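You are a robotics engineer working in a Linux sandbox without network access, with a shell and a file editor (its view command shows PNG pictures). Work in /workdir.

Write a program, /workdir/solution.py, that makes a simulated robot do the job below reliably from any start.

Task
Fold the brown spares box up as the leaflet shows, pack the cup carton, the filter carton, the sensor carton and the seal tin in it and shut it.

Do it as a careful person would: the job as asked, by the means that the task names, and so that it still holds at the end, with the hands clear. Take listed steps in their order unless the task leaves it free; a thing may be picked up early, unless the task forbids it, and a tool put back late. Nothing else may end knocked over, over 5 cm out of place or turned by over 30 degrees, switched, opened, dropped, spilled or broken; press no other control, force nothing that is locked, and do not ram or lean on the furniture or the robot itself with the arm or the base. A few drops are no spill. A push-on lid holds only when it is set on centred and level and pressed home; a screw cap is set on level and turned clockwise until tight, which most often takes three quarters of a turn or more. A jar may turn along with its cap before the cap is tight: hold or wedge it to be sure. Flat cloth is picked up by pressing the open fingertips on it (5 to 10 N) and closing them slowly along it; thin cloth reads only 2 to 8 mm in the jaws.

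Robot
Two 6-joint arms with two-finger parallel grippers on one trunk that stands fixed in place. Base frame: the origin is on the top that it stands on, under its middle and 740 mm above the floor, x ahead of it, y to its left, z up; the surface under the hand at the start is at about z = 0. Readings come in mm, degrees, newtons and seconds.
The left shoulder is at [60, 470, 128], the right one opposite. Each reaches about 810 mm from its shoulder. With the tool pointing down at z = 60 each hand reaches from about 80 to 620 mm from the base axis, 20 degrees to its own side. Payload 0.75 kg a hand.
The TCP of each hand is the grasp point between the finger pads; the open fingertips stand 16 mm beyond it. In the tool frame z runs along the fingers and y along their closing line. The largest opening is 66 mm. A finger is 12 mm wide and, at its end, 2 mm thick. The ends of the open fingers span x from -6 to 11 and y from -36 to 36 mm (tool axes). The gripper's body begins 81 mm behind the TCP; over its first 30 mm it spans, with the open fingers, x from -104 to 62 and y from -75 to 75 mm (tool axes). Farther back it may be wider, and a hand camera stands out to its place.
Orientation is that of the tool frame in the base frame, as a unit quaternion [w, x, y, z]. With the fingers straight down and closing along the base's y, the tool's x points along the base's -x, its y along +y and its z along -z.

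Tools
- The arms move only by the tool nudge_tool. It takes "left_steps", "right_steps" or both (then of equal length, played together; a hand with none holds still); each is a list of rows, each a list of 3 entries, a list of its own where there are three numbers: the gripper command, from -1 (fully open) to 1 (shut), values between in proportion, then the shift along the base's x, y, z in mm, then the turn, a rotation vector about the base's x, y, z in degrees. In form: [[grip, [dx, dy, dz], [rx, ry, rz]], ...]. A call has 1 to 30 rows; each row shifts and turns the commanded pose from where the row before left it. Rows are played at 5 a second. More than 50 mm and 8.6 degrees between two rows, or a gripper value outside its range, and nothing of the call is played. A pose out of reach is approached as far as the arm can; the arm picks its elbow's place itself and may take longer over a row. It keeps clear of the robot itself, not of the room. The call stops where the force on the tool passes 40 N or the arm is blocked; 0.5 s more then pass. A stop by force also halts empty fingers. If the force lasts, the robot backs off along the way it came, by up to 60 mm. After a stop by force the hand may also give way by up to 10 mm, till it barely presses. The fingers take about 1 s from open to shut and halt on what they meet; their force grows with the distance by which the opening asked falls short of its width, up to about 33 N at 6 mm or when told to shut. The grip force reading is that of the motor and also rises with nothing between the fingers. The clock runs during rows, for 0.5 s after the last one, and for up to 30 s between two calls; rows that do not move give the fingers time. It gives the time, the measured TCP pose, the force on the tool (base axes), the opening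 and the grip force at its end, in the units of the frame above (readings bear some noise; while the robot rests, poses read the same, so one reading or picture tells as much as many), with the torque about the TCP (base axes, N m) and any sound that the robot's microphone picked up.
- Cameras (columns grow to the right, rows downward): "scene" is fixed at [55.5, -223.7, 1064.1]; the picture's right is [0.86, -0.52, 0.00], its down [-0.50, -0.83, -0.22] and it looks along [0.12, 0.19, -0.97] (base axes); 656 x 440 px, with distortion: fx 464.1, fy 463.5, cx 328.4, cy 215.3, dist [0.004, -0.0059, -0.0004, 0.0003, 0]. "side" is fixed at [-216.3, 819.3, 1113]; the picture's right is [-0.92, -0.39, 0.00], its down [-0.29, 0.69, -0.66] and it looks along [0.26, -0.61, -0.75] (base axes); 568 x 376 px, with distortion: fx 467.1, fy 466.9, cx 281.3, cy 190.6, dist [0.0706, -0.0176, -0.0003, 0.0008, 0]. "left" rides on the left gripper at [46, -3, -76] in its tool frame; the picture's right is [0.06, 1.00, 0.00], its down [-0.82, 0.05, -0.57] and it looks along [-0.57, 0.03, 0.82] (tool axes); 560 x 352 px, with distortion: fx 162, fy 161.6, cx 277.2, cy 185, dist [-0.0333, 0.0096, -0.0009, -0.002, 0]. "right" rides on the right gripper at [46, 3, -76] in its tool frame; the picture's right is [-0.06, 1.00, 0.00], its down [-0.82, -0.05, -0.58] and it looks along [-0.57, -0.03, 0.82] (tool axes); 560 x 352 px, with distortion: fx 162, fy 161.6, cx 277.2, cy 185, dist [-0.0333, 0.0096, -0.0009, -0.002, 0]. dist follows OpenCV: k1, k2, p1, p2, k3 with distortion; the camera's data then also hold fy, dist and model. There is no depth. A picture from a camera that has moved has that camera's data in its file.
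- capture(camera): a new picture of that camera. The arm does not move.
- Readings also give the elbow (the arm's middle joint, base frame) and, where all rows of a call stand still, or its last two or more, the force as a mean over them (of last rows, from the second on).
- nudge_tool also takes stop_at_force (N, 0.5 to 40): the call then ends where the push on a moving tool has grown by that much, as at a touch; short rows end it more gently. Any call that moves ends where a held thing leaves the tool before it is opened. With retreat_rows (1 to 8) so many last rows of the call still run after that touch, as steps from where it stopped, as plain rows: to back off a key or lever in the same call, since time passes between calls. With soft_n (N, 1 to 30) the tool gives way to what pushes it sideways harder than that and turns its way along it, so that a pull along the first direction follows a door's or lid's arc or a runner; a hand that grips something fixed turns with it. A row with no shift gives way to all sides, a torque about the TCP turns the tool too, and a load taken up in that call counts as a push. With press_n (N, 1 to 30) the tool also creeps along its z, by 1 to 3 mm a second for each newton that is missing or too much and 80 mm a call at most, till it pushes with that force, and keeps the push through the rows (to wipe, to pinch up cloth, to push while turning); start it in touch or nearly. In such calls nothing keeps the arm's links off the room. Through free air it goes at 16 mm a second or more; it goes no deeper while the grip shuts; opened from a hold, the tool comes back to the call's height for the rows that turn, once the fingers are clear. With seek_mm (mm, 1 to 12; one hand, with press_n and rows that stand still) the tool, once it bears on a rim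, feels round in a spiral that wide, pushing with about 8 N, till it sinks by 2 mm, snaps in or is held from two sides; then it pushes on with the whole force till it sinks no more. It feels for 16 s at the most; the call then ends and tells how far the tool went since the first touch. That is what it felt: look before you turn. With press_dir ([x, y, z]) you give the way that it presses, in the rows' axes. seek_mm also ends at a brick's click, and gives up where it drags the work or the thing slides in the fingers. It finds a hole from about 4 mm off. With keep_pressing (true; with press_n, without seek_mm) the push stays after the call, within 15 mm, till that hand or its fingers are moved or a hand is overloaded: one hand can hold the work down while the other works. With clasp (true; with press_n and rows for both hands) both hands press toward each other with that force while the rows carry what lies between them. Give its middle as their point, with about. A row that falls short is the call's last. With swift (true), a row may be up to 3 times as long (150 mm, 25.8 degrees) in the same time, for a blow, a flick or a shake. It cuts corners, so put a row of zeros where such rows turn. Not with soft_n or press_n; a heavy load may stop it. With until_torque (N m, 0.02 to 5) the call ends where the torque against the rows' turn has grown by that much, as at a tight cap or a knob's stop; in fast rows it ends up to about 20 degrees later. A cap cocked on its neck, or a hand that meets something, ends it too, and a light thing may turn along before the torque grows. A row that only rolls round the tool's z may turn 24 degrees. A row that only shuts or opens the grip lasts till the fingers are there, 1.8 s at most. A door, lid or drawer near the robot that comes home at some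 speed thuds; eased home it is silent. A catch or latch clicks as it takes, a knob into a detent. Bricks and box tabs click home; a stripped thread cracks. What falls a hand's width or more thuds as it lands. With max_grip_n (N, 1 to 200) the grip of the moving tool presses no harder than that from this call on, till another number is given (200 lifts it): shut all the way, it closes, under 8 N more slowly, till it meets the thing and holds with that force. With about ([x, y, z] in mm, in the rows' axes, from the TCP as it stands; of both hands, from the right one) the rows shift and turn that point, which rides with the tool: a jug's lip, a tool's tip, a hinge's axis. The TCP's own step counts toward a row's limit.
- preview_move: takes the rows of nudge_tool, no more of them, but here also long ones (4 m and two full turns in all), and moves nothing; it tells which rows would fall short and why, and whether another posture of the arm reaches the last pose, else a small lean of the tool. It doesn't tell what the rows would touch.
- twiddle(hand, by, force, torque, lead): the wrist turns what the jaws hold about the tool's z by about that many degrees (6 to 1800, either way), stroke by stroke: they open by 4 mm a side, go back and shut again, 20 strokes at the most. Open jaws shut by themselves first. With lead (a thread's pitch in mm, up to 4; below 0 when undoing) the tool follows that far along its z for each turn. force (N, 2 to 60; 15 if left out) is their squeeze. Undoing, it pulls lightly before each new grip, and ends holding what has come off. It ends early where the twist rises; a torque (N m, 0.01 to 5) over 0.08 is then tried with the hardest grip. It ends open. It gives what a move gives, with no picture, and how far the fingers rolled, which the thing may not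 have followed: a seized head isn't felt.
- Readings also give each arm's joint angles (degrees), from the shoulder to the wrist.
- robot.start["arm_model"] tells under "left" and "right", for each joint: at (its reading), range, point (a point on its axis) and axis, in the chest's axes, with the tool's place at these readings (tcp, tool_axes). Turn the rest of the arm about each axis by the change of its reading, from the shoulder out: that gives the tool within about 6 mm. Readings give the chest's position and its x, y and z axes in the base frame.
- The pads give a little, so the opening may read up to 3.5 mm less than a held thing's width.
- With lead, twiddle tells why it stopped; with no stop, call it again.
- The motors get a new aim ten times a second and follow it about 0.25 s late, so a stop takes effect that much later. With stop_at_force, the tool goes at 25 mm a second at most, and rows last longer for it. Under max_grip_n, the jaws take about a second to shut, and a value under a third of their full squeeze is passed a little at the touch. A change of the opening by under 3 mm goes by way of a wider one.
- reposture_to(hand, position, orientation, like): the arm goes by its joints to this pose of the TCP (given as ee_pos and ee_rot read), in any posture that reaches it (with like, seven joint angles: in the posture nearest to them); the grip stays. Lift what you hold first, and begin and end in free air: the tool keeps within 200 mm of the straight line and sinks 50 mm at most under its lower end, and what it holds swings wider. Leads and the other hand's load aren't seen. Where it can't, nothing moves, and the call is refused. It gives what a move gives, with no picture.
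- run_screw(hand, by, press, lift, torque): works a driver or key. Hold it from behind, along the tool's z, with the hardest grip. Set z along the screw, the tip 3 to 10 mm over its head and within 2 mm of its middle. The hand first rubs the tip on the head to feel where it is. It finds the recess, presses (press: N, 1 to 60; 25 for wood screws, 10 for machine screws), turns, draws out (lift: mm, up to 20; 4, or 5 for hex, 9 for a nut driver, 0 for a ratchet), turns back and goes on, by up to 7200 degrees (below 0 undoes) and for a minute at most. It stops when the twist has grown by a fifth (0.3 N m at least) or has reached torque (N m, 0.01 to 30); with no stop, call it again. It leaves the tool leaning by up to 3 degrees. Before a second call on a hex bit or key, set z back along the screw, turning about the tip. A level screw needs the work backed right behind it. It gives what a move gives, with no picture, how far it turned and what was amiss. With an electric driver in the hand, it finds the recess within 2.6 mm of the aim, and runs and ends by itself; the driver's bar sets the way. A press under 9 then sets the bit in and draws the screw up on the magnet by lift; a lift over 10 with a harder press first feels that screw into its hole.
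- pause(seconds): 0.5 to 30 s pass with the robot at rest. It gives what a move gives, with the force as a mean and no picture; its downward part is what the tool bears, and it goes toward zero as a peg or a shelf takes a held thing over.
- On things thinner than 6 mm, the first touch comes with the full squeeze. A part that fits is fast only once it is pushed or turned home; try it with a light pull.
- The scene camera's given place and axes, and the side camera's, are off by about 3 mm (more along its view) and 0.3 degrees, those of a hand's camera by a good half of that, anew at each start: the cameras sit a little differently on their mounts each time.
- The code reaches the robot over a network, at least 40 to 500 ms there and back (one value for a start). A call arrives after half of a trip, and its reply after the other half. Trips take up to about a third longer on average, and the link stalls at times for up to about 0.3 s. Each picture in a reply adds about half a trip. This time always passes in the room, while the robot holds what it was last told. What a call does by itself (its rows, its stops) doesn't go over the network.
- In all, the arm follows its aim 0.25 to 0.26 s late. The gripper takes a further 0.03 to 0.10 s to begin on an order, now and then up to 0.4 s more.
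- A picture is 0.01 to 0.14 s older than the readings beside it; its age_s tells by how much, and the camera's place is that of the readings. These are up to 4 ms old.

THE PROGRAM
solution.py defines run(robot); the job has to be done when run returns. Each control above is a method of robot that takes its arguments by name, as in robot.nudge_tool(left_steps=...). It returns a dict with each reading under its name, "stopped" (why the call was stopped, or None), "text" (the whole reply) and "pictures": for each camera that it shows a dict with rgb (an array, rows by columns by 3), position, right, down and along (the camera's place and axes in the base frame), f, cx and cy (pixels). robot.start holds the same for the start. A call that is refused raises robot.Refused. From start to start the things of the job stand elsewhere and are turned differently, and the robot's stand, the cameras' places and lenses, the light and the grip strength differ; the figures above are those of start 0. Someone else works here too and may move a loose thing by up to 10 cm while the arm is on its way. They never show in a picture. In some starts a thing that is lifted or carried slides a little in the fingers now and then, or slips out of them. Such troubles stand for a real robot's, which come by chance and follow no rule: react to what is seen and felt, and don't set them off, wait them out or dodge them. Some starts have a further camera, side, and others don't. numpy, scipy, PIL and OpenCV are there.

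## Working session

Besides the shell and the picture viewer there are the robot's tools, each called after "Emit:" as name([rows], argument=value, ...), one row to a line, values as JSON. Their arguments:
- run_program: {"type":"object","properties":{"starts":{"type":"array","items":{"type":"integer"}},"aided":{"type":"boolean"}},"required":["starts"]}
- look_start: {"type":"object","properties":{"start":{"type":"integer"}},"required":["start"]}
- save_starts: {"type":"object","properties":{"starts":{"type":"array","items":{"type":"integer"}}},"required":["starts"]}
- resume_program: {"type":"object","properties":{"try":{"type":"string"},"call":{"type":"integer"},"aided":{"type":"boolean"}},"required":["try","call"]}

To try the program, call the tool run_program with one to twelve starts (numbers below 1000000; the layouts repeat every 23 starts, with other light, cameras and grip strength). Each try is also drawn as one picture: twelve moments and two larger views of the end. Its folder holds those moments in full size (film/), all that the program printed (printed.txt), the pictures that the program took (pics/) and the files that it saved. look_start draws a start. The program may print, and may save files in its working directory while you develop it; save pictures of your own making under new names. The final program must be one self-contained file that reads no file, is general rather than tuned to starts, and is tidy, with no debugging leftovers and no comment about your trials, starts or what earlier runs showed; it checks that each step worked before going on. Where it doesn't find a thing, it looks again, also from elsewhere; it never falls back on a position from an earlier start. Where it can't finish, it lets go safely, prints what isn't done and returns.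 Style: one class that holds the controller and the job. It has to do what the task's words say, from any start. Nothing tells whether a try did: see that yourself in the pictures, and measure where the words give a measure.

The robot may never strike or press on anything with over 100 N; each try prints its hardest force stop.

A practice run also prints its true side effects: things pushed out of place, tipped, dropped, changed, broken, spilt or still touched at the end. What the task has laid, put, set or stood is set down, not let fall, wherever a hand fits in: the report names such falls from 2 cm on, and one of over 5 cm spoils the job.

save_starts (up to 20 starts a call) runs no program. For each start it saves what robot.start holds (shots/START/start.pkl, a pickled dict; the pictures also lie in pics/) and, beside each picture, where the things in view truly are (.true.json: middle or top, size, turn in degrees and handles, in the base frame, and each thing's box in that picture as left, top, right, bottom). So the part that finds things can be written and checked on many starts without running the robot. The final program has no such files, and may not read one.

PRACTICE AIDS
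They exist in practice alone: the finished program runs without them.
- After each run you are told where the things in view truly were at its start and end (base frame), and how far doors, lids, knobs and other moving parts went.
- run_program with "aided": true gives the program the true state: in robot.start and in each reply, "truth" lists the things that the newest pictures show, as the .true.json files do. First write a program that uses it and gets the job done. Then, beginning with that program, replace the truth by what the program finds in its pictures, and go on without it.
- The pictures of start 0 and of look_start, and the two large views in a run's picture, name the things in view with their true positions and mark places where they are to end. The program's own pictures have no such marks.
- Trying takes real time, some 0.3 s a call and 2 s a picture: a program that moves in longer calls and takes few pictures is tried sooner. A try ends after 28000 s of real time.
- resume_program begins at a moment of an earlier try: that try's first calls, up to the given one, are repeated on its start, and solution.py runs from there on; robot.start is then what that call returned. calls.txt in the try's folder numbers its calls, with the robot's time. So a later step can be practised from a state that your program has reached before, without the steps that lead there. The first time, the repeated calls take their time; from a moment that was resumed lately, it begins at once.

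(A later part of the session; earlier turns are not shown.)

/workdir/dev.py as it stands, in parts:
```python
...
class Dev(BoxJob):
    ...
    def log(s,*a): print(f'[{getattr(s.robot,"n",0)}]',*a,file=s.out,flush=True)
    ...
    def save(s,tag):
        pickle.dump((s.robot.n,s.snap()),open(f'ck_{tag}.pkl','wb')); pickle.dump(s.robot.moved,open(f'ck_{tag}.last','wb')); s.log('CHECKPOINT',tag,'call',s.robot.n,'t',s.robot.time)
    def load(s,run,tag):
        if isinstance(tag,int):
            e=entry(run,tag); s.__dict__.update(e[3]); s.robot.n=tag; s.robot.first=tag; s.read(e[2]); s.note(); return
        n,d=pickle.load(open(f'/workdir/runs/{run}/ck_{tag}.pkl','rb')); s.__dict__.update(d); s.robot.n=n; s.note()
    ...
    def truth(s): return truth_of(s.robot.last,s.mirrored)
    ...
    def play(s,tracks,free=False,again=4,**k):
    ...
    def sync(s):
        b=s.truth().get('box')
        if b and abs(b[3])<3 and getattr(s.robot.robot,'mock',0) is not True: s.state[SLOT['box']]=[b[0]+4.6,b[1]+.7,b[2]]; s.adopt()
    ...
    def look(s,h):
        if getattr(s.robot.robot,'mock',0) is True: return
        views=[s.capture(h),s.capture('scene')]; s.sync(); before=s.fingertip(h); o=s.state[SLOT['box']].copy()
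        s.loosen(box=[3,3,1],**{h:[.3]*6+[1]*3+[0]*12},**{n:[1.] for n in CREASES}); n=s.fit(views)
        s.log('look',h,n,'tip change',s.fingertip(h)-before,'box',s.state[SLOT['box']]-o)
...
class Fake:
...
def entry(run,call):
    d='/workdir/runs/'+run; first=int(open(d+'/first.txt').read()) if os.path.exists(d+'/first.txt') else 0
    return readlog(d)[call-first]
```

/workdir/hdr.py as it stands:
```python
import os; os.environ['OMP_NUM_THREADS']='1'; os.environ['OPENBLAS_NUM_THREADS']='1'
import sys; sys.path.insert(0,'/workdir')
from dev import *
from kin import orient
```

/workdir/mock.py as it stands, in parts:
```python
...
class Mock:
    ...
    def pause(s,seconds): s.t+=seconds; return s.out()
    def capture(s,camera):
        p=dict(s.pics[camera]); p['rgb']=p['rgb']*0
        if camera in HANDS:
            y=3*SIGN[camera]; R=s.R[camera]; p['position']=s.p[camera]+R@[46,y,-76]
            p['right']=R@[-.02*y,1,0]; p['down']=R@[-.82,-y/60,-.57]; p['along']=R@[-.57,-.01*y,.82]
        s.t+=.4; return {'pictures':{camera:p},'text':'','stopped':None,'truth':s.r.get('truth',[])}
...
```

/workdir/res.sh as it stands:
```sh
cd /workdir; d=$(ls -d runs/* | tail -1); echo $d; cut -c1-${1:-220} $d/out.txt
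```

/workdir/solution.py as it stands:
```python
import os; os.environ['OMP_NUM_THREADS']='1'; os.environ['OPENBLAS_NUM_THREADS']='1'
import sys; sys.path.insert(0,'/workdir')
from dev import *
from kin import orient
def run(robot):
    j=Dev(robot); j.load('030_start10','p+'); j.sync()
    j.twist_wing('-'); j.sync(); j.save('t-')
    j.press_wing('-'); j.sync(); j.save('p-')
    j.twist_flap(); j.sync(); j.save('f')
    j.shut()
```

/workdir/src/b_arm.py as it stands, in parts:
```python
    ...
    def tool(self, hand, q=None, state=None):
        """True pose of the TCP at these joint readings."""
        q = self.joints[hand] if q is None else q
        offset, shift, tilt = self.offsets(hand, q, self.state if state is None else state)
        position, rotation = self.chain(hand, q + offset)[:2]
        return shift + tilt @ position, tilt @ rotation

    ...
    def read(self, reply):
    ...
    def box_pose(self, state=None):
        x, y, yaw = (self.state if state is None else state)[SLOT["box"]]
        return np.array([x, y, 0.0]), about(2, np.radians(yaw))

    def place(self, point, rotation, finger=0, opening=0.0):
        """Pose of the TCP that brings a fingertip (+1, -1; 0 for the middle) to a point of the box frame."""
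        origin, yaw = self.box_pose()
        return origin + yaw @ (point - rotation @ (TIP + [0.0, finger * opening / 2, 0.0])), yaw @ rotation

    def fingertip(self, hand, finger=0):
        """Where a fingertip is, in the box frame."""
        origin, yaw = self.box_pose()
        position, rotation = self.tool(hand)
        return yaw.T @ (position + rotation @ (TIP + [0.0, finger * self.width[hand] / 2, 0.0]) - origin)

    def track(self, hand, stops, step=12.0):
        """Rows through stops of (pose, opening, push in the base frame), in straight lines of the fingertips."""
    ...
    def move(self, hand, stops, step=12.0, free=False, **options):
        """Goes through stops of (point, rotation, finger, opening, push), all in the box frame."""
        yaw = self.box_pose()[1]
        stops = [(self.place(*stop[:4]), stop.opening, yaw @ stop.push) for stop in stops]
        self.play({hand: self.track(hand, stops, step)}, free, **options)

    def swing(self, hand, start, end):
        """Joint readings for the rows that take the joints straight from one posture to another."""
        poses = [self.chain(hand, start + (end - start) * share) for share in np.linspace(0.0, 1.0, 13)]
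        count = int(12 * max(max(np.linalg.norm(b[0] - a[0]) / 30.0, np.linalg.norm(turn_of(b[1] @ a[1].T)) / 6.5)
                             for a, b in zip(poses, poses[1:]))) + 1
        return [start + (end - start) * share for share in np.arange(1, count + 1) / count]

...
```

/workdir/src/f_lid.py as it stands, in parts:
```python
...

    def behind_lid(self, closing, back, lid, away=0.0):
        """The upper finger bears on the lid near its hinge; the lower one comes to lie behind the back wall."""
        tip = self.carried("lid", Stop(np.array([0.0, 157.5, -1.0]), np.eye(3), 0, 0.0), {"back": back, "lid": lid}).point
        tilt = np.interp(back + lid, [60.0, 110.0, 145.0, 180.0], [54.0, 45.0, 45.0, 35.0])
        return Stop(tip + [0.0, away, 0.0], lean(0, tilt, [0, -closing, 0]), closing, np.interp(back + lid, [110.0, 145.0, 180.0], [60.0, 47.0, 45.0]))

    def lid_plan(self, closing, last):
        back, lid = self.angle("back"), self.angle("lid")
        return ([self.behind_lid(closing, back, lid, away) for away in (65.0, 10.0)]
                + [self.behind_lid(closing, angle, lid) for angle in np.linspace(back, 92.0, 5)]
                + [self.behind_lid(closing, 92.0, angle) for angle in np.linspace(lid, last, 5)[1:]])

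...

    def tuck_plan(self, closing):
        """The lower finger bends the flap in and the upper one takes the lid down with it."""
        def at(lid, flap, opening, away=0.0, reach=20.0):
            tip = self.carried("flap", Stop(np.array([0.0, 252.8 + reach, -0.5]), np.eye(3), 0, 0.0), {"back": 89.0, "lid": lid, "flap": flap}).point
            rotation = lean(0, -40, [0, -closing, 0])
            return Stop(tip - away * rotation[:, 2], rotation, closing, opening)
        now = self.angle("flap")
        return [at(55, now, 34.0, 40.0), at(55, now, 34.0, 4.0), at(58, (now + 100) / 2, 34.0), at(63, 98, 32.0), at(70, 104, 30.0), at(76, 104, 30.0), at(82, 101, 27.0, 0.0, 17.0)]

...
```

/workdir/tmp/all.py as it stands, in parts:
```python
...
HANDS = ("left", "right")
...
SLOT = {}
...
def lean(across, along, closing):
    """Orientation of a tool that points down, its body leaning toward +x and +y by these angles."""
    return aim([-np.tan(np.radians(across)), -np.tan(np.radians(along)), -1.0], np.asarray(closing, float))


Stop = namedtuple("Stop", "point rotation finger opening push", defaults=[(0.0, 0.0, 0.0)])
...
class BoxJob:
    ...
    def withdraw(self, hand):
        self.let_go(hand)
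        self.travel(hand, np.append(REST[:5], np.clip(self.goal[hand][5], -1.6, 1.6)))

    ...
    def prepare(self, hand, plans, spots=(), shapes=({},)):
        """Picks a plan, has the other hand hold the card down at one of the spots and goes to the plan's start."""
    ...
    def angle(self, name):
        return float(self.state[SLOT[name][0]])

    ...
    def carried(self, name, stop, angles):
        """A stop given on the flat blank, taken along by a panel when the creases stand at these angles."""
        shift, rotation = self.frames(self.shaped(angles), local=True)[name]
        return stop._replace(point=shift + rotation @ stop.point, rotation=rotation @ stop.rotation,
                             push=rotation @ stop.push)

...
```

```bash
cd /workdir; ./res.sh 150 | grep -v CLOSE
```

```text
runs/031_start10
[264] hold right 25.0 None
[267] look left 428 tip change [-2.5 -2.7  1.3] box [-0.7 -0.  -0.7]
[270] [-114.5  151.4  117.1] l tip [-113.7  152.2  115.4] F [  4.   4. -11.] w 2.3 box [174, 16, 0, 0] wing-=18
[271] [-110.1  145.3  121.2] l tip [-109.6  145.6  119.9] F [  2.   6. -10.] w 2.3 box [174, 16, 0, 0] lid=9 wing-=39
[272] [-103.5  140.9  124.2] l tip [-103.3  141.4  122.9] F [ 1.  9. -6.] w 2.2 box [174, 16, 0, 0] wing-=60
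[273] [-95.4 138.7 125.7] l tip [-95.5 138.9 124.7] F [-3.  8. -8.] w 2.2 box [174, 16, 0, 0] wing-=81
[274] [-86.9 138.9 125.5] l tip [-87.2 138.  125.3] F [-3.  1. -3.] w 2.2 box [174, 16, 0, 0] back=48 lid=8 wing-=102
[275] [-79.1 141.6 123.7] l tip [-79.3 141.1 122.6] F [ 1. -9.  4.] w 2.2 box [174, 16, 0, 0] back=45 lid=11 wing-=122
[276] [-72.8 146.4 120.5] l tip [-73.5 146.  120.9] F [  2. -14.  -4.] w 2.5 box [175, 16, 0, 0] back=49 lid=5 flap=-15 wing-=140
[277] held l tip [-73.5 146.  120.9] F [  2. -14.  -4.] w 2.5 box [175, 16, 0, 0] 
[278] off l tip [-98.1 144.2 179.3] F [ 2.  0. -8.] w 22.1 box [175, 16, 0, 0] back=44 flap=-5 wing-=83
[278] CHECKPOINT t- call 278 t 659.0
[278] hold right 26.0 None
[281] look left 524 tip change [-1.  -1.  -0.2] box [-0.7  0.3 -0.4]
[283] [-82.9 146.8 114. ] 43 l tip [-83.5 145.6 113.7] F [2. 7. 2.] w 42.8 box [175, 15, 0, 0] lid=12 wing-=86
[284] [-80.3 146.5 114.2] 39 l tip [-80.1 147.8 112.3] F [ 4.  7. -2.] w 39.1 box [175, 15, 0, 0] wing-=100
[285] [-77.8 146.7 114.1] 34 l tip [-77.9 146.5 113. ] F [2. 4. 2.] w 33.7 box [175, 15, 0, 0] wing-=112
[286] [-75.4 147.4 113.6] 29 l tip [-75.6 147.9 111.5] F [ 4.  6. -1.] w 29.1 box [175, 15, 0, 0] wing-=123
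[287] [-73.2 148.4 112.9] 24 l tip [-73.9 149.3 110.7] F [ 2.  8. -2.] w 22.6 box [176, 15, 0, 0] wing-=136
[288] STOP stopped in row 2 (left hand): the held thing left the tool; the commanded pose is now the measured one
[289] STOP stopped in row 1 (left hand): the held thing left the tool; the commanded pose is now the measured one
[290] [-71.4 149.9 112. ] 19 l tip [-72.7 150.1 108.2] F [-0.  7.  0.] w 19.9 box [176, 15, 0, 0] back=42 wing-=142
[291] [-70.1 151.6 110.8] 14 l tip [-72.  151.2 108.1] F [ 3.  6. -1.] w 14.0 box [176, 15, 0, 0] wing-=155
[292] [-69.3 153.5 109.5] 8 l tip [-71.3 152.5 107.2] F [ 2. 10.  1.] w 8.8 box [176, 15, 0, 0] wing-=166
[293] held l tip [-71.3 152.5 107.2] F [ 2. 10.  1.] w 8.8 box [176, 15, 0, 0] back=43
[294] off l tip [-100.7  187.8  142.2] F [ 2. -2. -8.] w 49.7 box [176, 14, 0, 0] wing-=99
[294] CHECKPOINT p- call 294 t 693.1
[294] hold right 25.0 (array([-30. ,  10. ,   4.5]), array([-12.8,  22.5, -96.6]), array([-55.1,  79.3,  25.8]))
[303] look left 580 tip change [ 0.1 -0.8 -0.5] box [-1.   0.6 -0.6]
[306] [ 40.  191.  156.2] l tip [ 36.9 191.2 152.9] F [ 2.  7. -6.] w 2.4 box [175, 14, 0, 0] back=42 flap=10
[307] [ 40.  187.  157.4] l tip [ 36.8 185.7 155.6] F [ 0.  8. -5.] w 2.4 box [175, 14, 0, 0] lid=15 flap=24
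[308] [ 40.  182.7 157.4] l tip [ 36.5 181.5 155.3] F [-1. 10. -3.] w 2.4 box [175, 14, 0, 0] back=40 lid=16 flap=39
[309] [ 40.  178.6 156.2] l tip [ 36.7 178.5 153.6] F [-2. 10. -2.] w 2.4 box [175, 14, 0, 0] flap=56
[310] [ 40.  183.2 148.5] l tip [ 36.9 181.8 146.5] F [-3. 11. -2.] w 2.2 box [175, 14, 0, 0] back=36 flap=71
[311] [ 40.  188.  139.6] l tip [ 38.  186.  138.6] F [-4. 10. -1.] w 2.2 box [176, 14, -1, 0] back=34 flap=87 be+=85 be-=84
[312] [ 40.  191.6 131.1] l tip [ 38.6 190.  130.1] F [-3. 10. -1.] w 2.1 box [176, 14, -1, 0] lid=13 flap=103
[313] held l tip [ 38.6 190.  130.1] F [-3. 10. -1.] w 2.1 box [176, 14, -1, 0] 
[314] off l tip [ 11.2 165.8 180.5] F [ 0. 12. -4.] w 24.2 box [175, 14, 0, 0] back=42 lid=11 flap=60
[314] CHECKPOINT f call 314 t 745.7
[315] hold left 26.0 None
[320] look right 473 tip change [1.6 3.5 1.3] box [-0.7 -0.8 -0.7]
[321] hold right 25.0 None
[325] look left 340 tip change [-2.6  0.  -0.2] box [-0.8 -0.1 -0.7]
[326] [  0.  141.8  62.7] l tip [  1.3 143.5  61.6] F [-5.  8.  3.] w 60.2 box [175, 14, 0, 0] 
[327] [  0.  131.8  62.7] l tip [  1.8 132.4  61.4] F [-5.  8.  4.] w 60.2 box [175, 13, 0, 0] lid=13 be-=85
[328] [  0.  117.1  74.3] l tip [  1.1 118.2  76.6] F [ 1.  4. -9.] w 60.0 box [175, 13, 0, 0] back=52 lid=15 be+=87
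[329] [  0.  100.2  82.4] l tip [  1.8 101.1  85.7] F [ 1.  3. -8.] w 60.0 box [176, 13, 0, 1] back=64 be-=87
[330] [ 0.  81.9 86.7] l tip [ 1.7 83.6 83.1] F [-3. 10.  0.] w 60.0 box [176, 13, 0, 0] back=75 lid=17 be+=88
[331] [ 0.  63.2 87. ] l tip [ 1.6 65.6 82.8] F [-3. 11.  1.] w 60.0 box [175, 13, 0, 0] back=86 lid=19 be-=89
[332] [ 0.  56.3 85.1] l tip [ 1.5 58.3 81.3] F [-5. 10.  1.] w 58.0 box [175, 13, 0, 0] back=90 lid=21 be+=90
[333] [ 0.  49.9 81.9] l tip [ 1.8 52.6 77.7] F [-4. 12.  3.] w 53.9 box [175, 13, 0, 0] lid=32
[334] [ 0.  44.1 77.6] l tip [ 2.5 46.2 73. ] F [-3. 13.  2.] w 50.1 box [176, 12, -1, 0] front=90 lid=43
[335] [-0.  39.3 72.3] l tip [ 2.3 42.1 68.2] F [-3. 14.  3.] w 46.5 box [176, 12, -1, 0] lid=54
[337] look right 381 tip change [ 1.1 -0.4 -0.1] box [-0.6 -0.4 -0. ]
[337] CHECKPOINT s1 call 337 t 787.8
[338] off r tip [  2.5 -99.4  80.2] F [ 2. 10. -5.] w 50.3 box [175, 9, -1, 0] 
[338] hold left 25.0 None
[341] look right 474 tip change [ 2.8  0.3 -2.9] box [-0.7 -0.5 -0.3]
[341] CHECKPOINT s2 call 341 t 795.6
[342] [ -0.  -57.2 124.6] r tip [  2.5 -56.7 128.5] F [ -3. -10.   1.] w 34.1 box [176, 7, -1, 0] lid=51
[343] [  0.  -54.6 108.8] r tip [  2.1 -54.7 113.5] F [2. 2. 8.] w 34.1 box [176, 9, -1, 0] lid=53 flap=71
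[344] [  0.  -54.1  94. ] r tip [  2.2 -55.3  97.8] F [1. 1. 8.] w 32.2 box [176, 15, -1, 0] lid=59 flap=73
[345] [  0.  -56.5  77.7] r tip [  1.5 -59.2  80.4] F [1. 0. 6.] w 30.2 box [176, 15, -1, 0] lid=66
[346] [  0.  -58.8  64. ] r tip [  1.5 -60.5  69. ] F [1. 2. 7.] w 30.2 box [176, 15, -1, 0] lid=72
[347] [  0.  -60.7  53.3] r tip [  0.4 -63.6  58.5] F [1. 2. 6.] w 26.7 box [175, 15, -1, 0] lid=78 flap=64
[347] CHECKPOINT s3 call 347 t 807.3
[349] pressed ['heard: click, click'] r tip [  1.3 -49.2  54.5] F [ 5.  6. 11.] w 46.9 box [176, 12, -1, 1] lid=87 flap=16
[351] off l tip [ 0.2 96.6 98.4] F [  4. -10.  -3.] w 47.0 box [175, 11, -1, 0] flap=9
[352] off r tip [  1.1 -79.8 110.5] F [-2.  1. -9.] w 44.7 box [174, -18, -1, 0] back=83 lid=64 flap=27
[353] later r tip [  1.1 -79.8 110.5] F [-2.  1. -9.] w 44.7 box [174, -18, -1, 0] lid=62
```

View /workdir/runs/031_start10/film.png

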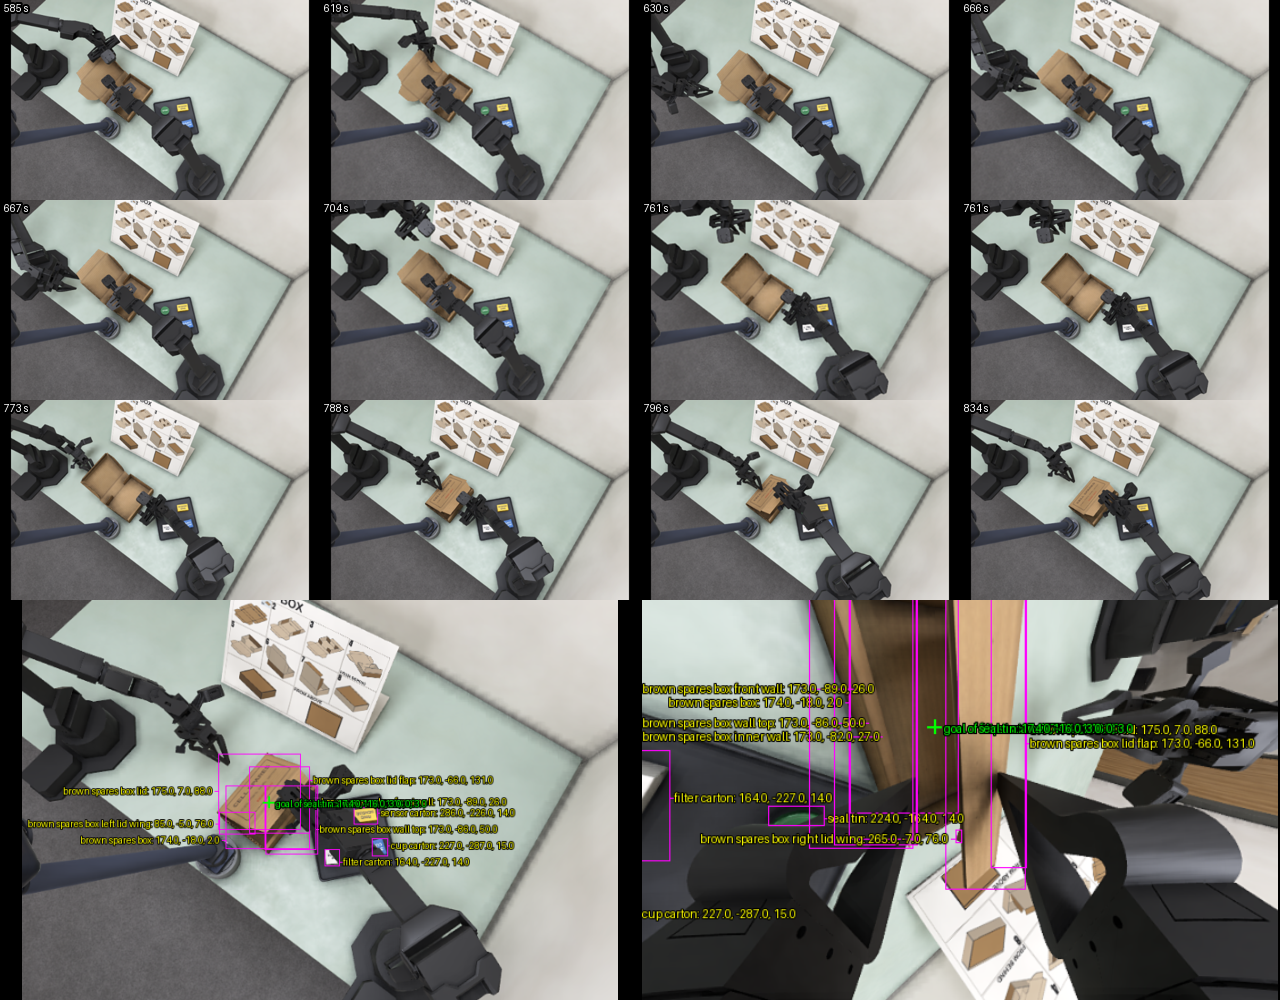

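```bash
cd /workdir
python3 - <<'E'
import re
s=open('src/f_lid.py').read()
a=s.index('    def behind_lid'); b=s.index('    def lid_plan')
s=s[:a]+'''    def behind_lid(self, closing, back, lid, away=0.0):
        """The upper finger bears on the lid; as the lid comes down, the lower one comes to lie on the back wall."""
        lever = np.interp(lid, [30.0, 66.0], [38.0, 58.0])
        tip = self.carried("lid", Stop(np.array([0.0, 119.5 + lever, -1.0]), np.eye(3), 0, 0.0), {"back": back, "lid": lid}).point
        rise, run = tip[2] - 40.0, 72.0 - tip[1]
        tilt = min(np.interp(back + lid, [60.0, 110.0], [54.0, 45.0]), np.degrees(np.arctan2(rise, run)))
        opening = np.clip(rise / np.sin(np.radians(tilt)), 56.0, 64.0)
        return Stop(tip + [0.0, away, 0.0], lean(0, tilt, [0, -closing, 0]), closing, opening)

'''+s[b:]
a=s.index('    def tuck_plan')
s=s[:a]+'''    def on_lid(self, closing, lid, flap, away=0.0):
        """The shut fingers on the outer face of the flap."""
        tip = self.carried("flap", Stop(np.array([0.0, 280.0, -1.0]), np.eye(3), 0, 0.0), {"back": 89.0, "lid": lid, "flap": flap}).point
        rotation = lean(0, -45, [0, closing, 0])
        return Stop(tip - away * rotation[:, 2], rotation, 0, 0.0)
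'''
open('src/f_lid.py','w').write(s)
s=open('src/b_arm.py').read()
s=s.replace('''    def swing(self''','''    def move_both(self, left, right, step=12.0):
        """Takes each hand to a stop, both in the same time."""
        yaw = self.box_pose()[1]
        tracks = {hand: self.track(hand, [(self.place(*stop[:4]), stop.opening, yaw @ stop.push)], step)
                  for hand, stop in zip(HANDS, (left, right))}
        count = max(map(len, tracks.values()))
        self.play({hand: [track[index * len(track) // count] for index in range(count)] for hand, track in tracks.items()})

    def swing(self''')
open('src/b_arm.py','w').write(s)
E
python3 - <<'E'
from dev import *
e=entry('031_start10',331); j=Dev(Fake(e[2]),False); j.__dict__.update(e[3]); j.read(e[2])
R=j.box_pose()[1].T@j.tool('left')[1]; print(R, j.state[SLOT['box']]); R=j.box_pose()[1].T@j.tool('right')[1]; print(R)
for c in range(345,354): print(c,[l for l in entry('031_start10',c)[2]['text'].split('\n') if 'heard' in l])
E
cat hdr.py - > solution.py <<'E'
def run(robot):
    j=Dev(robot); j.load('031_start10',331); j.heard=[]
    def st(tag,f=0):
        j.st('right',0,tag); j.st('left',c,'   '); t=j.truth(); j.log('     ',[round(t.get(k,-1),1) for k in ('back','lid','flap')],A(t.get('box',[0])[:3]),j.heard)
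    c=-int(np.sign((j.box_pose()[1].T@j.tool('left')[1])[1,1]))
    for lid in (25,40,52,60,65):
        j.move('left',[j.behind_lid(c,91,lid)],6.); j.st('left',c,f'{j.behind_lid(c,91,lid).point}')
    j.robot.pause(seconds=1); st('lowered'); j.sync()
    R=j.box_pose()[1].T@j.tool('right')[1]
    s=Stop(j.fingertip('right'),R,0,50.)
    j.move('right',[s._replace(point=s.point+[0,-12,0]),s._replace(point=s.point+[0,-45,35])],12.,True)
    st('backstop off'); j.sync()
    lid=65; flap=j.angle('flap')
    plan=j.prepare('right',[[j.on_lid(k,lid,flap,45.),j.on_lid(k,lid,flap,5.),j.on_lid(k,77,112)] for k in (1,-1)])
    k=int(np.sign(plan[0].rotation[1,1]))
    j.look('right'); j.save('s')
    j.move('right',[j.on_lid(k,lid,flap,5.)],8.,True); st('near')
    for a in (flap+5,75,88,100,110,120,130):
        s=j.on_lid(k,lid,a); j.move('right',[s],3.); st(f'flap {a:.0f} {s.point}')
        if j.truth().get('flap',0)>104: break
    for l in (69,73,77,80):
        s=j.on_lid(k,l,a); j.move_both(j.behind_lid(c,91,l+1),s,3.); st(f'lid {l} {s.point}')
    j.save('in')
    j.move('left',[j.behind_lid(c,91,85)],3.); st('left 85')
    j.move('right',[j.on_lid(k,80,a,14.),j.on_lid(k,80,a,40.)],4.); st('right off')
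    j.sync()
    j.move('left',[j.behind_lid(c,91,90)],3.); st('left 90')
    top=Stop(A([0,-45.,51.]),lean(0,-25,[0,k,0]),0,0.)
    j.move('right',[top._replace(point=A([0,-70.,95.])),top._replace(point=A([0,-45.,80.]))],10.)
    j.move('right',[top,top._replace(push=(0,0,-12.))],3.); st('pressed')
    j.robot.pause(seconds=8); st('held'); j.save('pressed')
    s=j.behind_lid(c,91,90); j.move('left',[s._replace(point=s.point+[0,3,10],opening=66.),s._replace(point=s.point+[0,25,70],opening=66.)],6.); st('left off')
    j.move('right',[top._replace(point=top.point+[0,0,10])],2.); st('up 10')
    j.move('right',[top._replace(point=top.point+[0,-20,70])],8.); st('up 70')
    j.robot.pause(seconds=15); st('later')
    j.withdraw('left'); j.withdraw('right'); j.robot.capture(camera='scene'); st('end')
E
python3 mock.py 031_start10 331; grep -E "plan |CLOSE|hold " tmp/mock/out.txt
```

```text
[[-1.  -0.  -0. ]
 [-0.   0.7 -0.7]
 [ 0.  -0.7 -0.7]] [178.8  14.6  -0.7]
[[ 0.  -1.   0. ]
 [-0.7  0.   0.7]
 [-0.7 -0.  -0.7]]
345 []
346 []
347 []
348 []
349 []
350 []
351 []
352 []
353 []
mock ok, calls 32 time 75
[331] CLOSE left {'lid': (0, [-21, 34, -28]), 'flap': (0, [-72, 15, -116]), 'wing+': (0, [-88, 10, -100])}
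[332] CLOSE left {'lid': (0, [-21, 43, -28]), 'flap': (0, [-72, 10, -132]), 'wing+': (0, [-88, 20, -100])}
[333] CLOSE left {'lid': (0, [-26, 53, -36]), 'flap': (0, [-72, 5, -148]), 'wing+': (0, [-88, 25, -116])}
[334] CLOSE left {'lid': (0, [-40, 60, -85]), 'flap': (0, [-38, 30, -147]), 'wing+': (1, [-88, 25, -116])}
[335] CLOSE left {'flap': (3, [38, 38, -147])}
[338] hold left 25.0 None
[347] CLOSE left {'lid': (0, [-40, 75, -75])}
[348] CLOSE left {'lid': (1, [35, 75, -75])}
[355] CLOSE arms 2
[357] CLOSE arms 4
```

Emit:
resume_program(try="031_start10", call=331, aided=true)

```text
start 10: the program ran to its end; ended at 865 s after 34 calls; force stops 0; side effects: none; picture: runs/032_start10/film.png
truly, at the start (base frame, mm): brown spares box middle [216.0, 93.0, 2.0], turned 1.0 degrees; cup carton middle [227.0, -287.0, 15.0], turned 140.0 degrees; brown spares box inside top [215.0, 95.0, 3.0], turned 1.0 degrees; filter carton middle [164.0, -227.0, 14.0], turned 131.0 degrees; sensor carton middle [286.0, -226.0, 14.0], turned 133.0 degrees; seal tin middle [224.0, -164.0, 14.0], turned 136.0 degrees; leaflet middle [492.0, 107.0, 133.0], turned -85.0 degrees; brown spares box right front ear middle [338.0, -2.0, 2.0], turned to -0.0 degrees (shut 90.0, open 0.0); brown spares box right side middle [336.0, 96.0, 2.0], turned to 0.0 degrees (shut 90.0, open 0.0); brown spares box front wall middle [218.0, -3.0, 2.0], turned to -0.0 degrees (shut 90.0, open 0.0); brown spares box wall top middle [218.0, -30.0, 2.0], turned to -0.0 degrees (shut 90.0, open 0.0); brown spares box inner wall middle [219.0, -57.0, 2.0], turned to 0.0 degrees (shut 90.0, open 0.0); brown spares box right back ear middle [334.0, 191.0, 2.0], turned to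 0.0 degrees (shut 90.0, open 0.0); brown spares box back wall middle [213.0, 189.0, 2.0], turned to -0.0 degrees (shut 90.0, open 0.0); brown spares box left front ear middle [97.0, -7.0, 2.0], turned to -0.0 degrees (shut 90.0, open 0.0); brown spares box right lid wing middle [322.0, 285.0, 2.0], turned to 0.0 degrees (shut 90.0, open 0.0)
truly, at the end (base frame, mm): brown spares box middle [180.0, 8.0, 2.0], turned -1.0 degrees; cup carton middle [227.0, -287.0, 15.0], turned 140.0 degrees; brown spares box inside top [180.0, 10.0, 3.0], turned -1.0 degrees; filter carton middle [164.0, -227.0, 14.0], turned 131.0 degrees; sensor carton middle [286.0, -226.0, 14.0], turned 133.0 degrees; seal tin middle [224.0, -164.0, 14.0], turned 136.0 degrees; brown spares box wall top middle [179.0, -60.0, 50.0], turned to 82.1 degrees (shut 90.0, open 0.0); spares tray middle [226.0, -226.0, 6.0], turned 136.0 degrees; brown spares box right back ear middle [251.0, 75.0, 26.0], turned to 89.5 degrees (shut 90.0, open 0.0); brown spares box back wall middle [181.0, 80.0, 26.0], turned to 88.3 degrees (shut 90.0, open 0.0); brown spares box front wall middle [178.0, -64.0, 26.0], turned to 89.5 degrees (shut 90.0, open 0.0); leaflet middle [492.0, 107.0, 133.0], turned -85.0 degrees; brown spares box inner wall middle [179.0, -57.0, 27.0], turned to 97.0 degrees (shut 90.0, open 0.0); brown spares box lid flap middle [179.0, -52.0, 23.0], turned to 85.4 degrees (shut 90.0, open 0.0); brown spares box lid middle [180.0, 14.0, 46.0], turned to 94.5 degrees (shut 90.0, open 0.0); brown spares box right lid wing middle [270.0, 11.0, 28.0], turned to 96.1 degrees (shut 90.0, open 0.0)
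truly, parts that move: brown spares box right front ear turns from 90 (shut) to 0 (open) degrees: -0 at the start, -0 to -0 on the way, -0 at the end; brown spares box right side turns from 90 (shut) to 0 (open) degrees: 0 at the start, 0 to 89.7 on the way, 89.6 at the end; brown spares box front wall turns from 90 (shut) to 0 (open) degrees: -0 at the start, -0 to 90.5 on the way, 89.5 at the end; brown spares box wall top turns from 90 (shut) to 0 (open) degrees: -0 at the start, -0 to 82.1 on the way, 82.1 at the end; brown spares box inner wall turns from 90 (shut) to 0 (open) degrees: 0 at the start, 0 to 97.4 on the way, 97 at the end; brown spares box right back ear turns from 90 (shut) to 0 (open) degrees: 0 at the start, 0 to 90.1 on the way, 89.5 at the end; brown spares box back wall turns from 90 (shut) to 0 (open) degrees: -0 at the start, -0 to 90.6 on the way, 88.3 at the end; brown spares box left front ear turns from 90 (shut) to 0 (open) degrees: -0 at the start, -0 to -0 on the way, -0 at the end
```

```bash
cd /workdir; ./res.sh 150 | grep -v CLOSE
```

```text
runs/032_start10
[332] [-0.  56.3 84.7] l tip [ 1.6 57.3 82.1] F [-3. 11.  1.] w 65.1 box [175, 13, 0, 0] back=90 lid=22 be+=90 be-=90
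[333] [-0. 44. 84.] l tip [ 2.2 46.  79.3] F [-3. 14.  3.] w 64.5 box [176, 13, -1, 1] front=90 lid=39
[334] [-0.  32.1 81.7] l tip [ 2.8 33.7 76.6] F [-3.  8.  3.] w 58.8 box [176, 12, -1, 0] lid=52
[335] [-0.  24.1 78.2] l tip [ 3.4 26.  73.5] F [-5. 12. -0.] w 63.1 box [176, 12, -1, 0] lid=60
[336] [-0.  19.2 75.1] l tip [ 3.2 22.2 69.5] F [-3. 11.  1.] w 63.4 box [176, 12, -1, 0] lid=66
[337] lowered r tip [  1.4 -76.5  33.9] F [-0. -4.  2.] w 50.0 box [176, 12, -1, 0] 
[337]     l tip [ 3.2 22.2 69.5] F [-3. 11.  1.] w 63.4 box [176, 12, -1, 0] 
[337]       [90.5, 66.4, 59.8] [176.  12.  -1.] []
[338] backstop off r tip [   2.6 -118.    76.8] F [ 3. 11. -4.] w 50.0 box [176, 12, -1, 0] 
[338]     l tip [ 0.7 23.  70.2] F [-2.  7.  2.] w 63.3 box [176, 12, -1, 0] 
[338]       [90.5, 66.0, 59.8] [176.  12.  -1.] []
[338] hold left 25.0 None
[341] look right 374 tip change [ 2.5 -0.8 -2. ] box [-0.3 -0.1 -0.1]
[341] CHECKPOINT s call 341 t 797.8
[342] near r tip [ -0.4 -76.9  99.2] F [ -2. -10.   1.] w 0.0 box [176, 10, -1, 0] 
[342]     l tip [ 0.6 22.8 70.6] F [-1.  6.  3.] w 63.3 box [176, 10, -1, 0] 
[342]       [90.5, 65.3, 59.8] [176.  10.  -1.] []
[343] flap 65 [  0.  -70.2  92.8] r tip [ -0.8 -73.8  91. ] F [-1. -9.  2.] w 0.0 box [176, 10, -1, 0] 
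[343]     l tip [ 0.5 22.7 70.6] F [-1.  5.  3.] w 63.3 box [176, 10, -1, 0] 
[343]       [90.5, 65.3, 59.8] [176.  10.  -1.] []
[344] flap 75 [  0.  -67.2  89. ] r tip [ -0.5 -70.8  86.2] F [ -4. -11.   3.] w 0.0 box [176, 10, -1, 0] flap=67
[344]     l tip [ 0.8 22.4 70.8] F [-1.  5.  3.] w 63.3 box [176, 10, -1, 0] 
[344]       [90.5, 65.3, 66.7] [176.  10.  -1.] []
[345] flap 88 [ -0.  -62.4  85.1] r tip [ -0.2 -66.9  82.5] F [ -4. -13.   3.] w 0.0 box [176, 10, -1, 0] flap=76
[345]     l tip [ 0.8 22.4 70.7] F [-1.  4.  3.] w 63.2 box [176, 10, -1, 0] 
[345]       [90.2, 65.9, 76.5] [176.  10.  -1.] []
[346] flap 100 [ -0.  -57.4  82.5] r tip [ -0.  -63.   78.8] F [ -3. -12.   3.] w 0.0 box [176, 10, 0, 0] flap=86
[346]     l tip [ 0.6 22.5 70.6] F [-1.  5.  3.] w 63.0 box [176, 10, 0, 0] 
[346]       [89.4, 67.2, 85.7] [176.  10.   0.] []
[347] flap 110 [ -0.  -52.8  81.1] r tip [  0.3 -58.5  77.3] F [ -3. -14.  -0.] w 0.0 box [176, 11, 0, 0] flap=96
[347]     l tip [ 0.7 22.4 70.5] F [-1.  5.  3.] w 62.9 box [176, 11, 0, 0] 
[347]       [89.2, 67.4, 96.0] [176.  11.   0.] []
[348] flap 120 [  0.  -48.1  80.6] r tip [  0.2 -53.6  76.1] F [ -3. -15.   2.] w 0.0 box [176, 11, 0, 0] flap=107
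[348]     l tip [ 0.7 22.4 70.6] F [-1.  5.  3.] w 63.0 box [176, 11, 0, 0] 
[348]       [89.2, 67.4, 107.0] [176.  11.   0.] []
[349] lid 69 [  0.  -49.9  72.1] r tip [  2.1 -54.2  70.7] F [ 1. -2.  6.] w 0.0 box [178, 11, -1, 0] lid=71 flap=112
[349]     l tip [ 3.  20.  66.3] F [-5. 15.  3.] w 62.8 box [178, 11, -1, 0] 
[349]       [90.5, 71.0, 112.4] [178.  11.  -1.] []
[350] lid 73 [  0.  -51.2  63.6] r tip [  2.5 -56.2  60.6] F [ 1. -1.  4.] w 0.0 box [179, 11, -1, 0] lid=76
[350]     l tip [ 3.2 18.2 62.1] F [-4. 17.  3.] w 62.6 box [179, 11, -1, 0] 
[350]       [90.5, 75.6, 111.8] [179.  11.  -1.] []
[351] lid 77 [  0.  -51.9  54.9] r tip [  2.8 -57.6  51.7] F [ 1. -2.  4.] w 0.0 box [179, 11, -1, 0] lid=80 flap=107
[351]     l tip [ 4.1 16.1 59.4] F [-4. 13.  4.] w 62.0 box [179, 11, -1, 0] 
[351]       [89.5, 80.3, 106.8] [179.  11.  -1.] []
[352] lid 80 [  0.  -52.   48.4] r tip [  2.9 -57.5  49.1] F [ 1. -4.  7.] w 0.0 box [179, 11, -1, 0] lid=82
[352]     l tip [ 4.2 15.6 57.6] F [-4. 15.  5.] w 61.6 box [179, 11, -1, 0] 
[352]       [89.5, 82.2, 107.6] [179.  11.  -1.] []
[352] CHECKPOINT in call 352 t 814.5
[353] left 85 r tip [  2.9 -57.5  49. ] F [ 0. -4.  7.] w 0.0 box [179, 11, -1, 0] flap=112
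[353]     l tip [ 4.  14.6 55.9] F [-4. 17.  7.] w 63.8 box [179, 11, -1, 0] 
[353]       [90.5, 82.5, 112.2] [179.  11.  -1.] []
[354] right off r tip [  3.2 -81.3  77.9] F [ 4. 12. -5.] w 0.0 box [179, 10, -1, 0] inner=97 back=88 lid=90 flap=89
[354]     l tip [ 3.9 15.2 51.5] F [-3. 10.  2.] w 60.9 box [179, 10, -1, 0] 
[354]       [87.8, 90.3, 89.1] [179.  10.  -1.] []
[355] left 90 r tip [ -0.5 -80.9  77.8] F [ 3. 11. -4.] w 0.0 box [179, 9, -1, 0] lid=94 flap=86
[355]     l tip [ 1.  14.6 47.3] F [-6. 13.  2.] w 60.9 box [179, 9, -1, 0] 
[355]       [88.6, 93.6, 86.3] [179.   9.  -1.] []
[357] pressed r tip [ -2.2 -50.7  44.8] F [ 2.  5. 11.] w 0.0 box [180, 9, -1, 0] 
[357]     l tip [ 1.6 13.9 46.7] F [-2.  7.  1.] w 61.1 box [180, 9, -1, 0] 
[357]       [88.7, 94.2, 85.7] [180.   9.  -1.] []
[358] held r tip [ -2.2 -50.7  44.8] F [ 2.  5. 11.] w 0.0 box [180, 9, -1, 0] 
[358]     l tip [ 1.6 13.9 46.7] F [-2.  7.  1.] w 61.1 box [180, 9, -1, 0] 
[358]       [88.7, 94.2, 85.7] [180.   9.  -1.] []
[358] CHECKPOINT pressed call 358 t 835.5
[359] left off r tip [ -2.2 -50.9  44.6] F [ 1.  3. 11.] w 0.0 box [180, 8, -1, 0] 
[359]     l tip [  1.1  38.7 120.8] F [-2. -0. -8.] w 65.8 box [180, 8, -1, 0] 
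[359]       [88.6, 94.2, 85.7] [180.   8.  -1.] []
[360] up 10 r tip [ -1.4 -46.7  59.4] F [-0.  1. -6.] w 0.0 box [180, 8, -1, 0] 
[360]     l tip [  1.1  38.6 122. ] F [-0. -1. -7.] w 65.8 box [180, 8, -1, 0] 
[360]       [88.3, 94.5, 85.4] [180.   8.  -1.] []
[361] up 70 r tip [ -0.1 -65.1 118. ] F [-0.  0. -9.] w 0.0 box [180, 8, -1, 0] 
[361]     l tip [  1.7  38.4 123.4] F [-0. -1. -6.] w 65.8 box [180, 8, -1, 0] 
[361]       [88.3, 94.5, 85.4] [180.   8.  -1.] []
[362] later r tip [ -0.1 -65.1 118. ] F [-0.  0. -9.] w 0.0 box [180, 8, -1, 0] 
[362]     l tip [  1.7  38.4 123.4] F [-0. -1. -6.] w 65.8 box [180, 8, -1, 0] 
[362]       [88.3, 94.5, 85.4] [180.   8.  -1.] []
[365] end r tip [  90.3 -196.2  280.7] F [ 0.  0. -8.] w 0.0 box [180, 8, -1, 0] 
[365]     l tip [ 98.9 149.1 287.3] F [ 0. -2. -5.] w 65.8 box [180, 8, -1, 0] 
[365]       [88.3, 94.5, 85.4] [180.   8.  -1.] []
```

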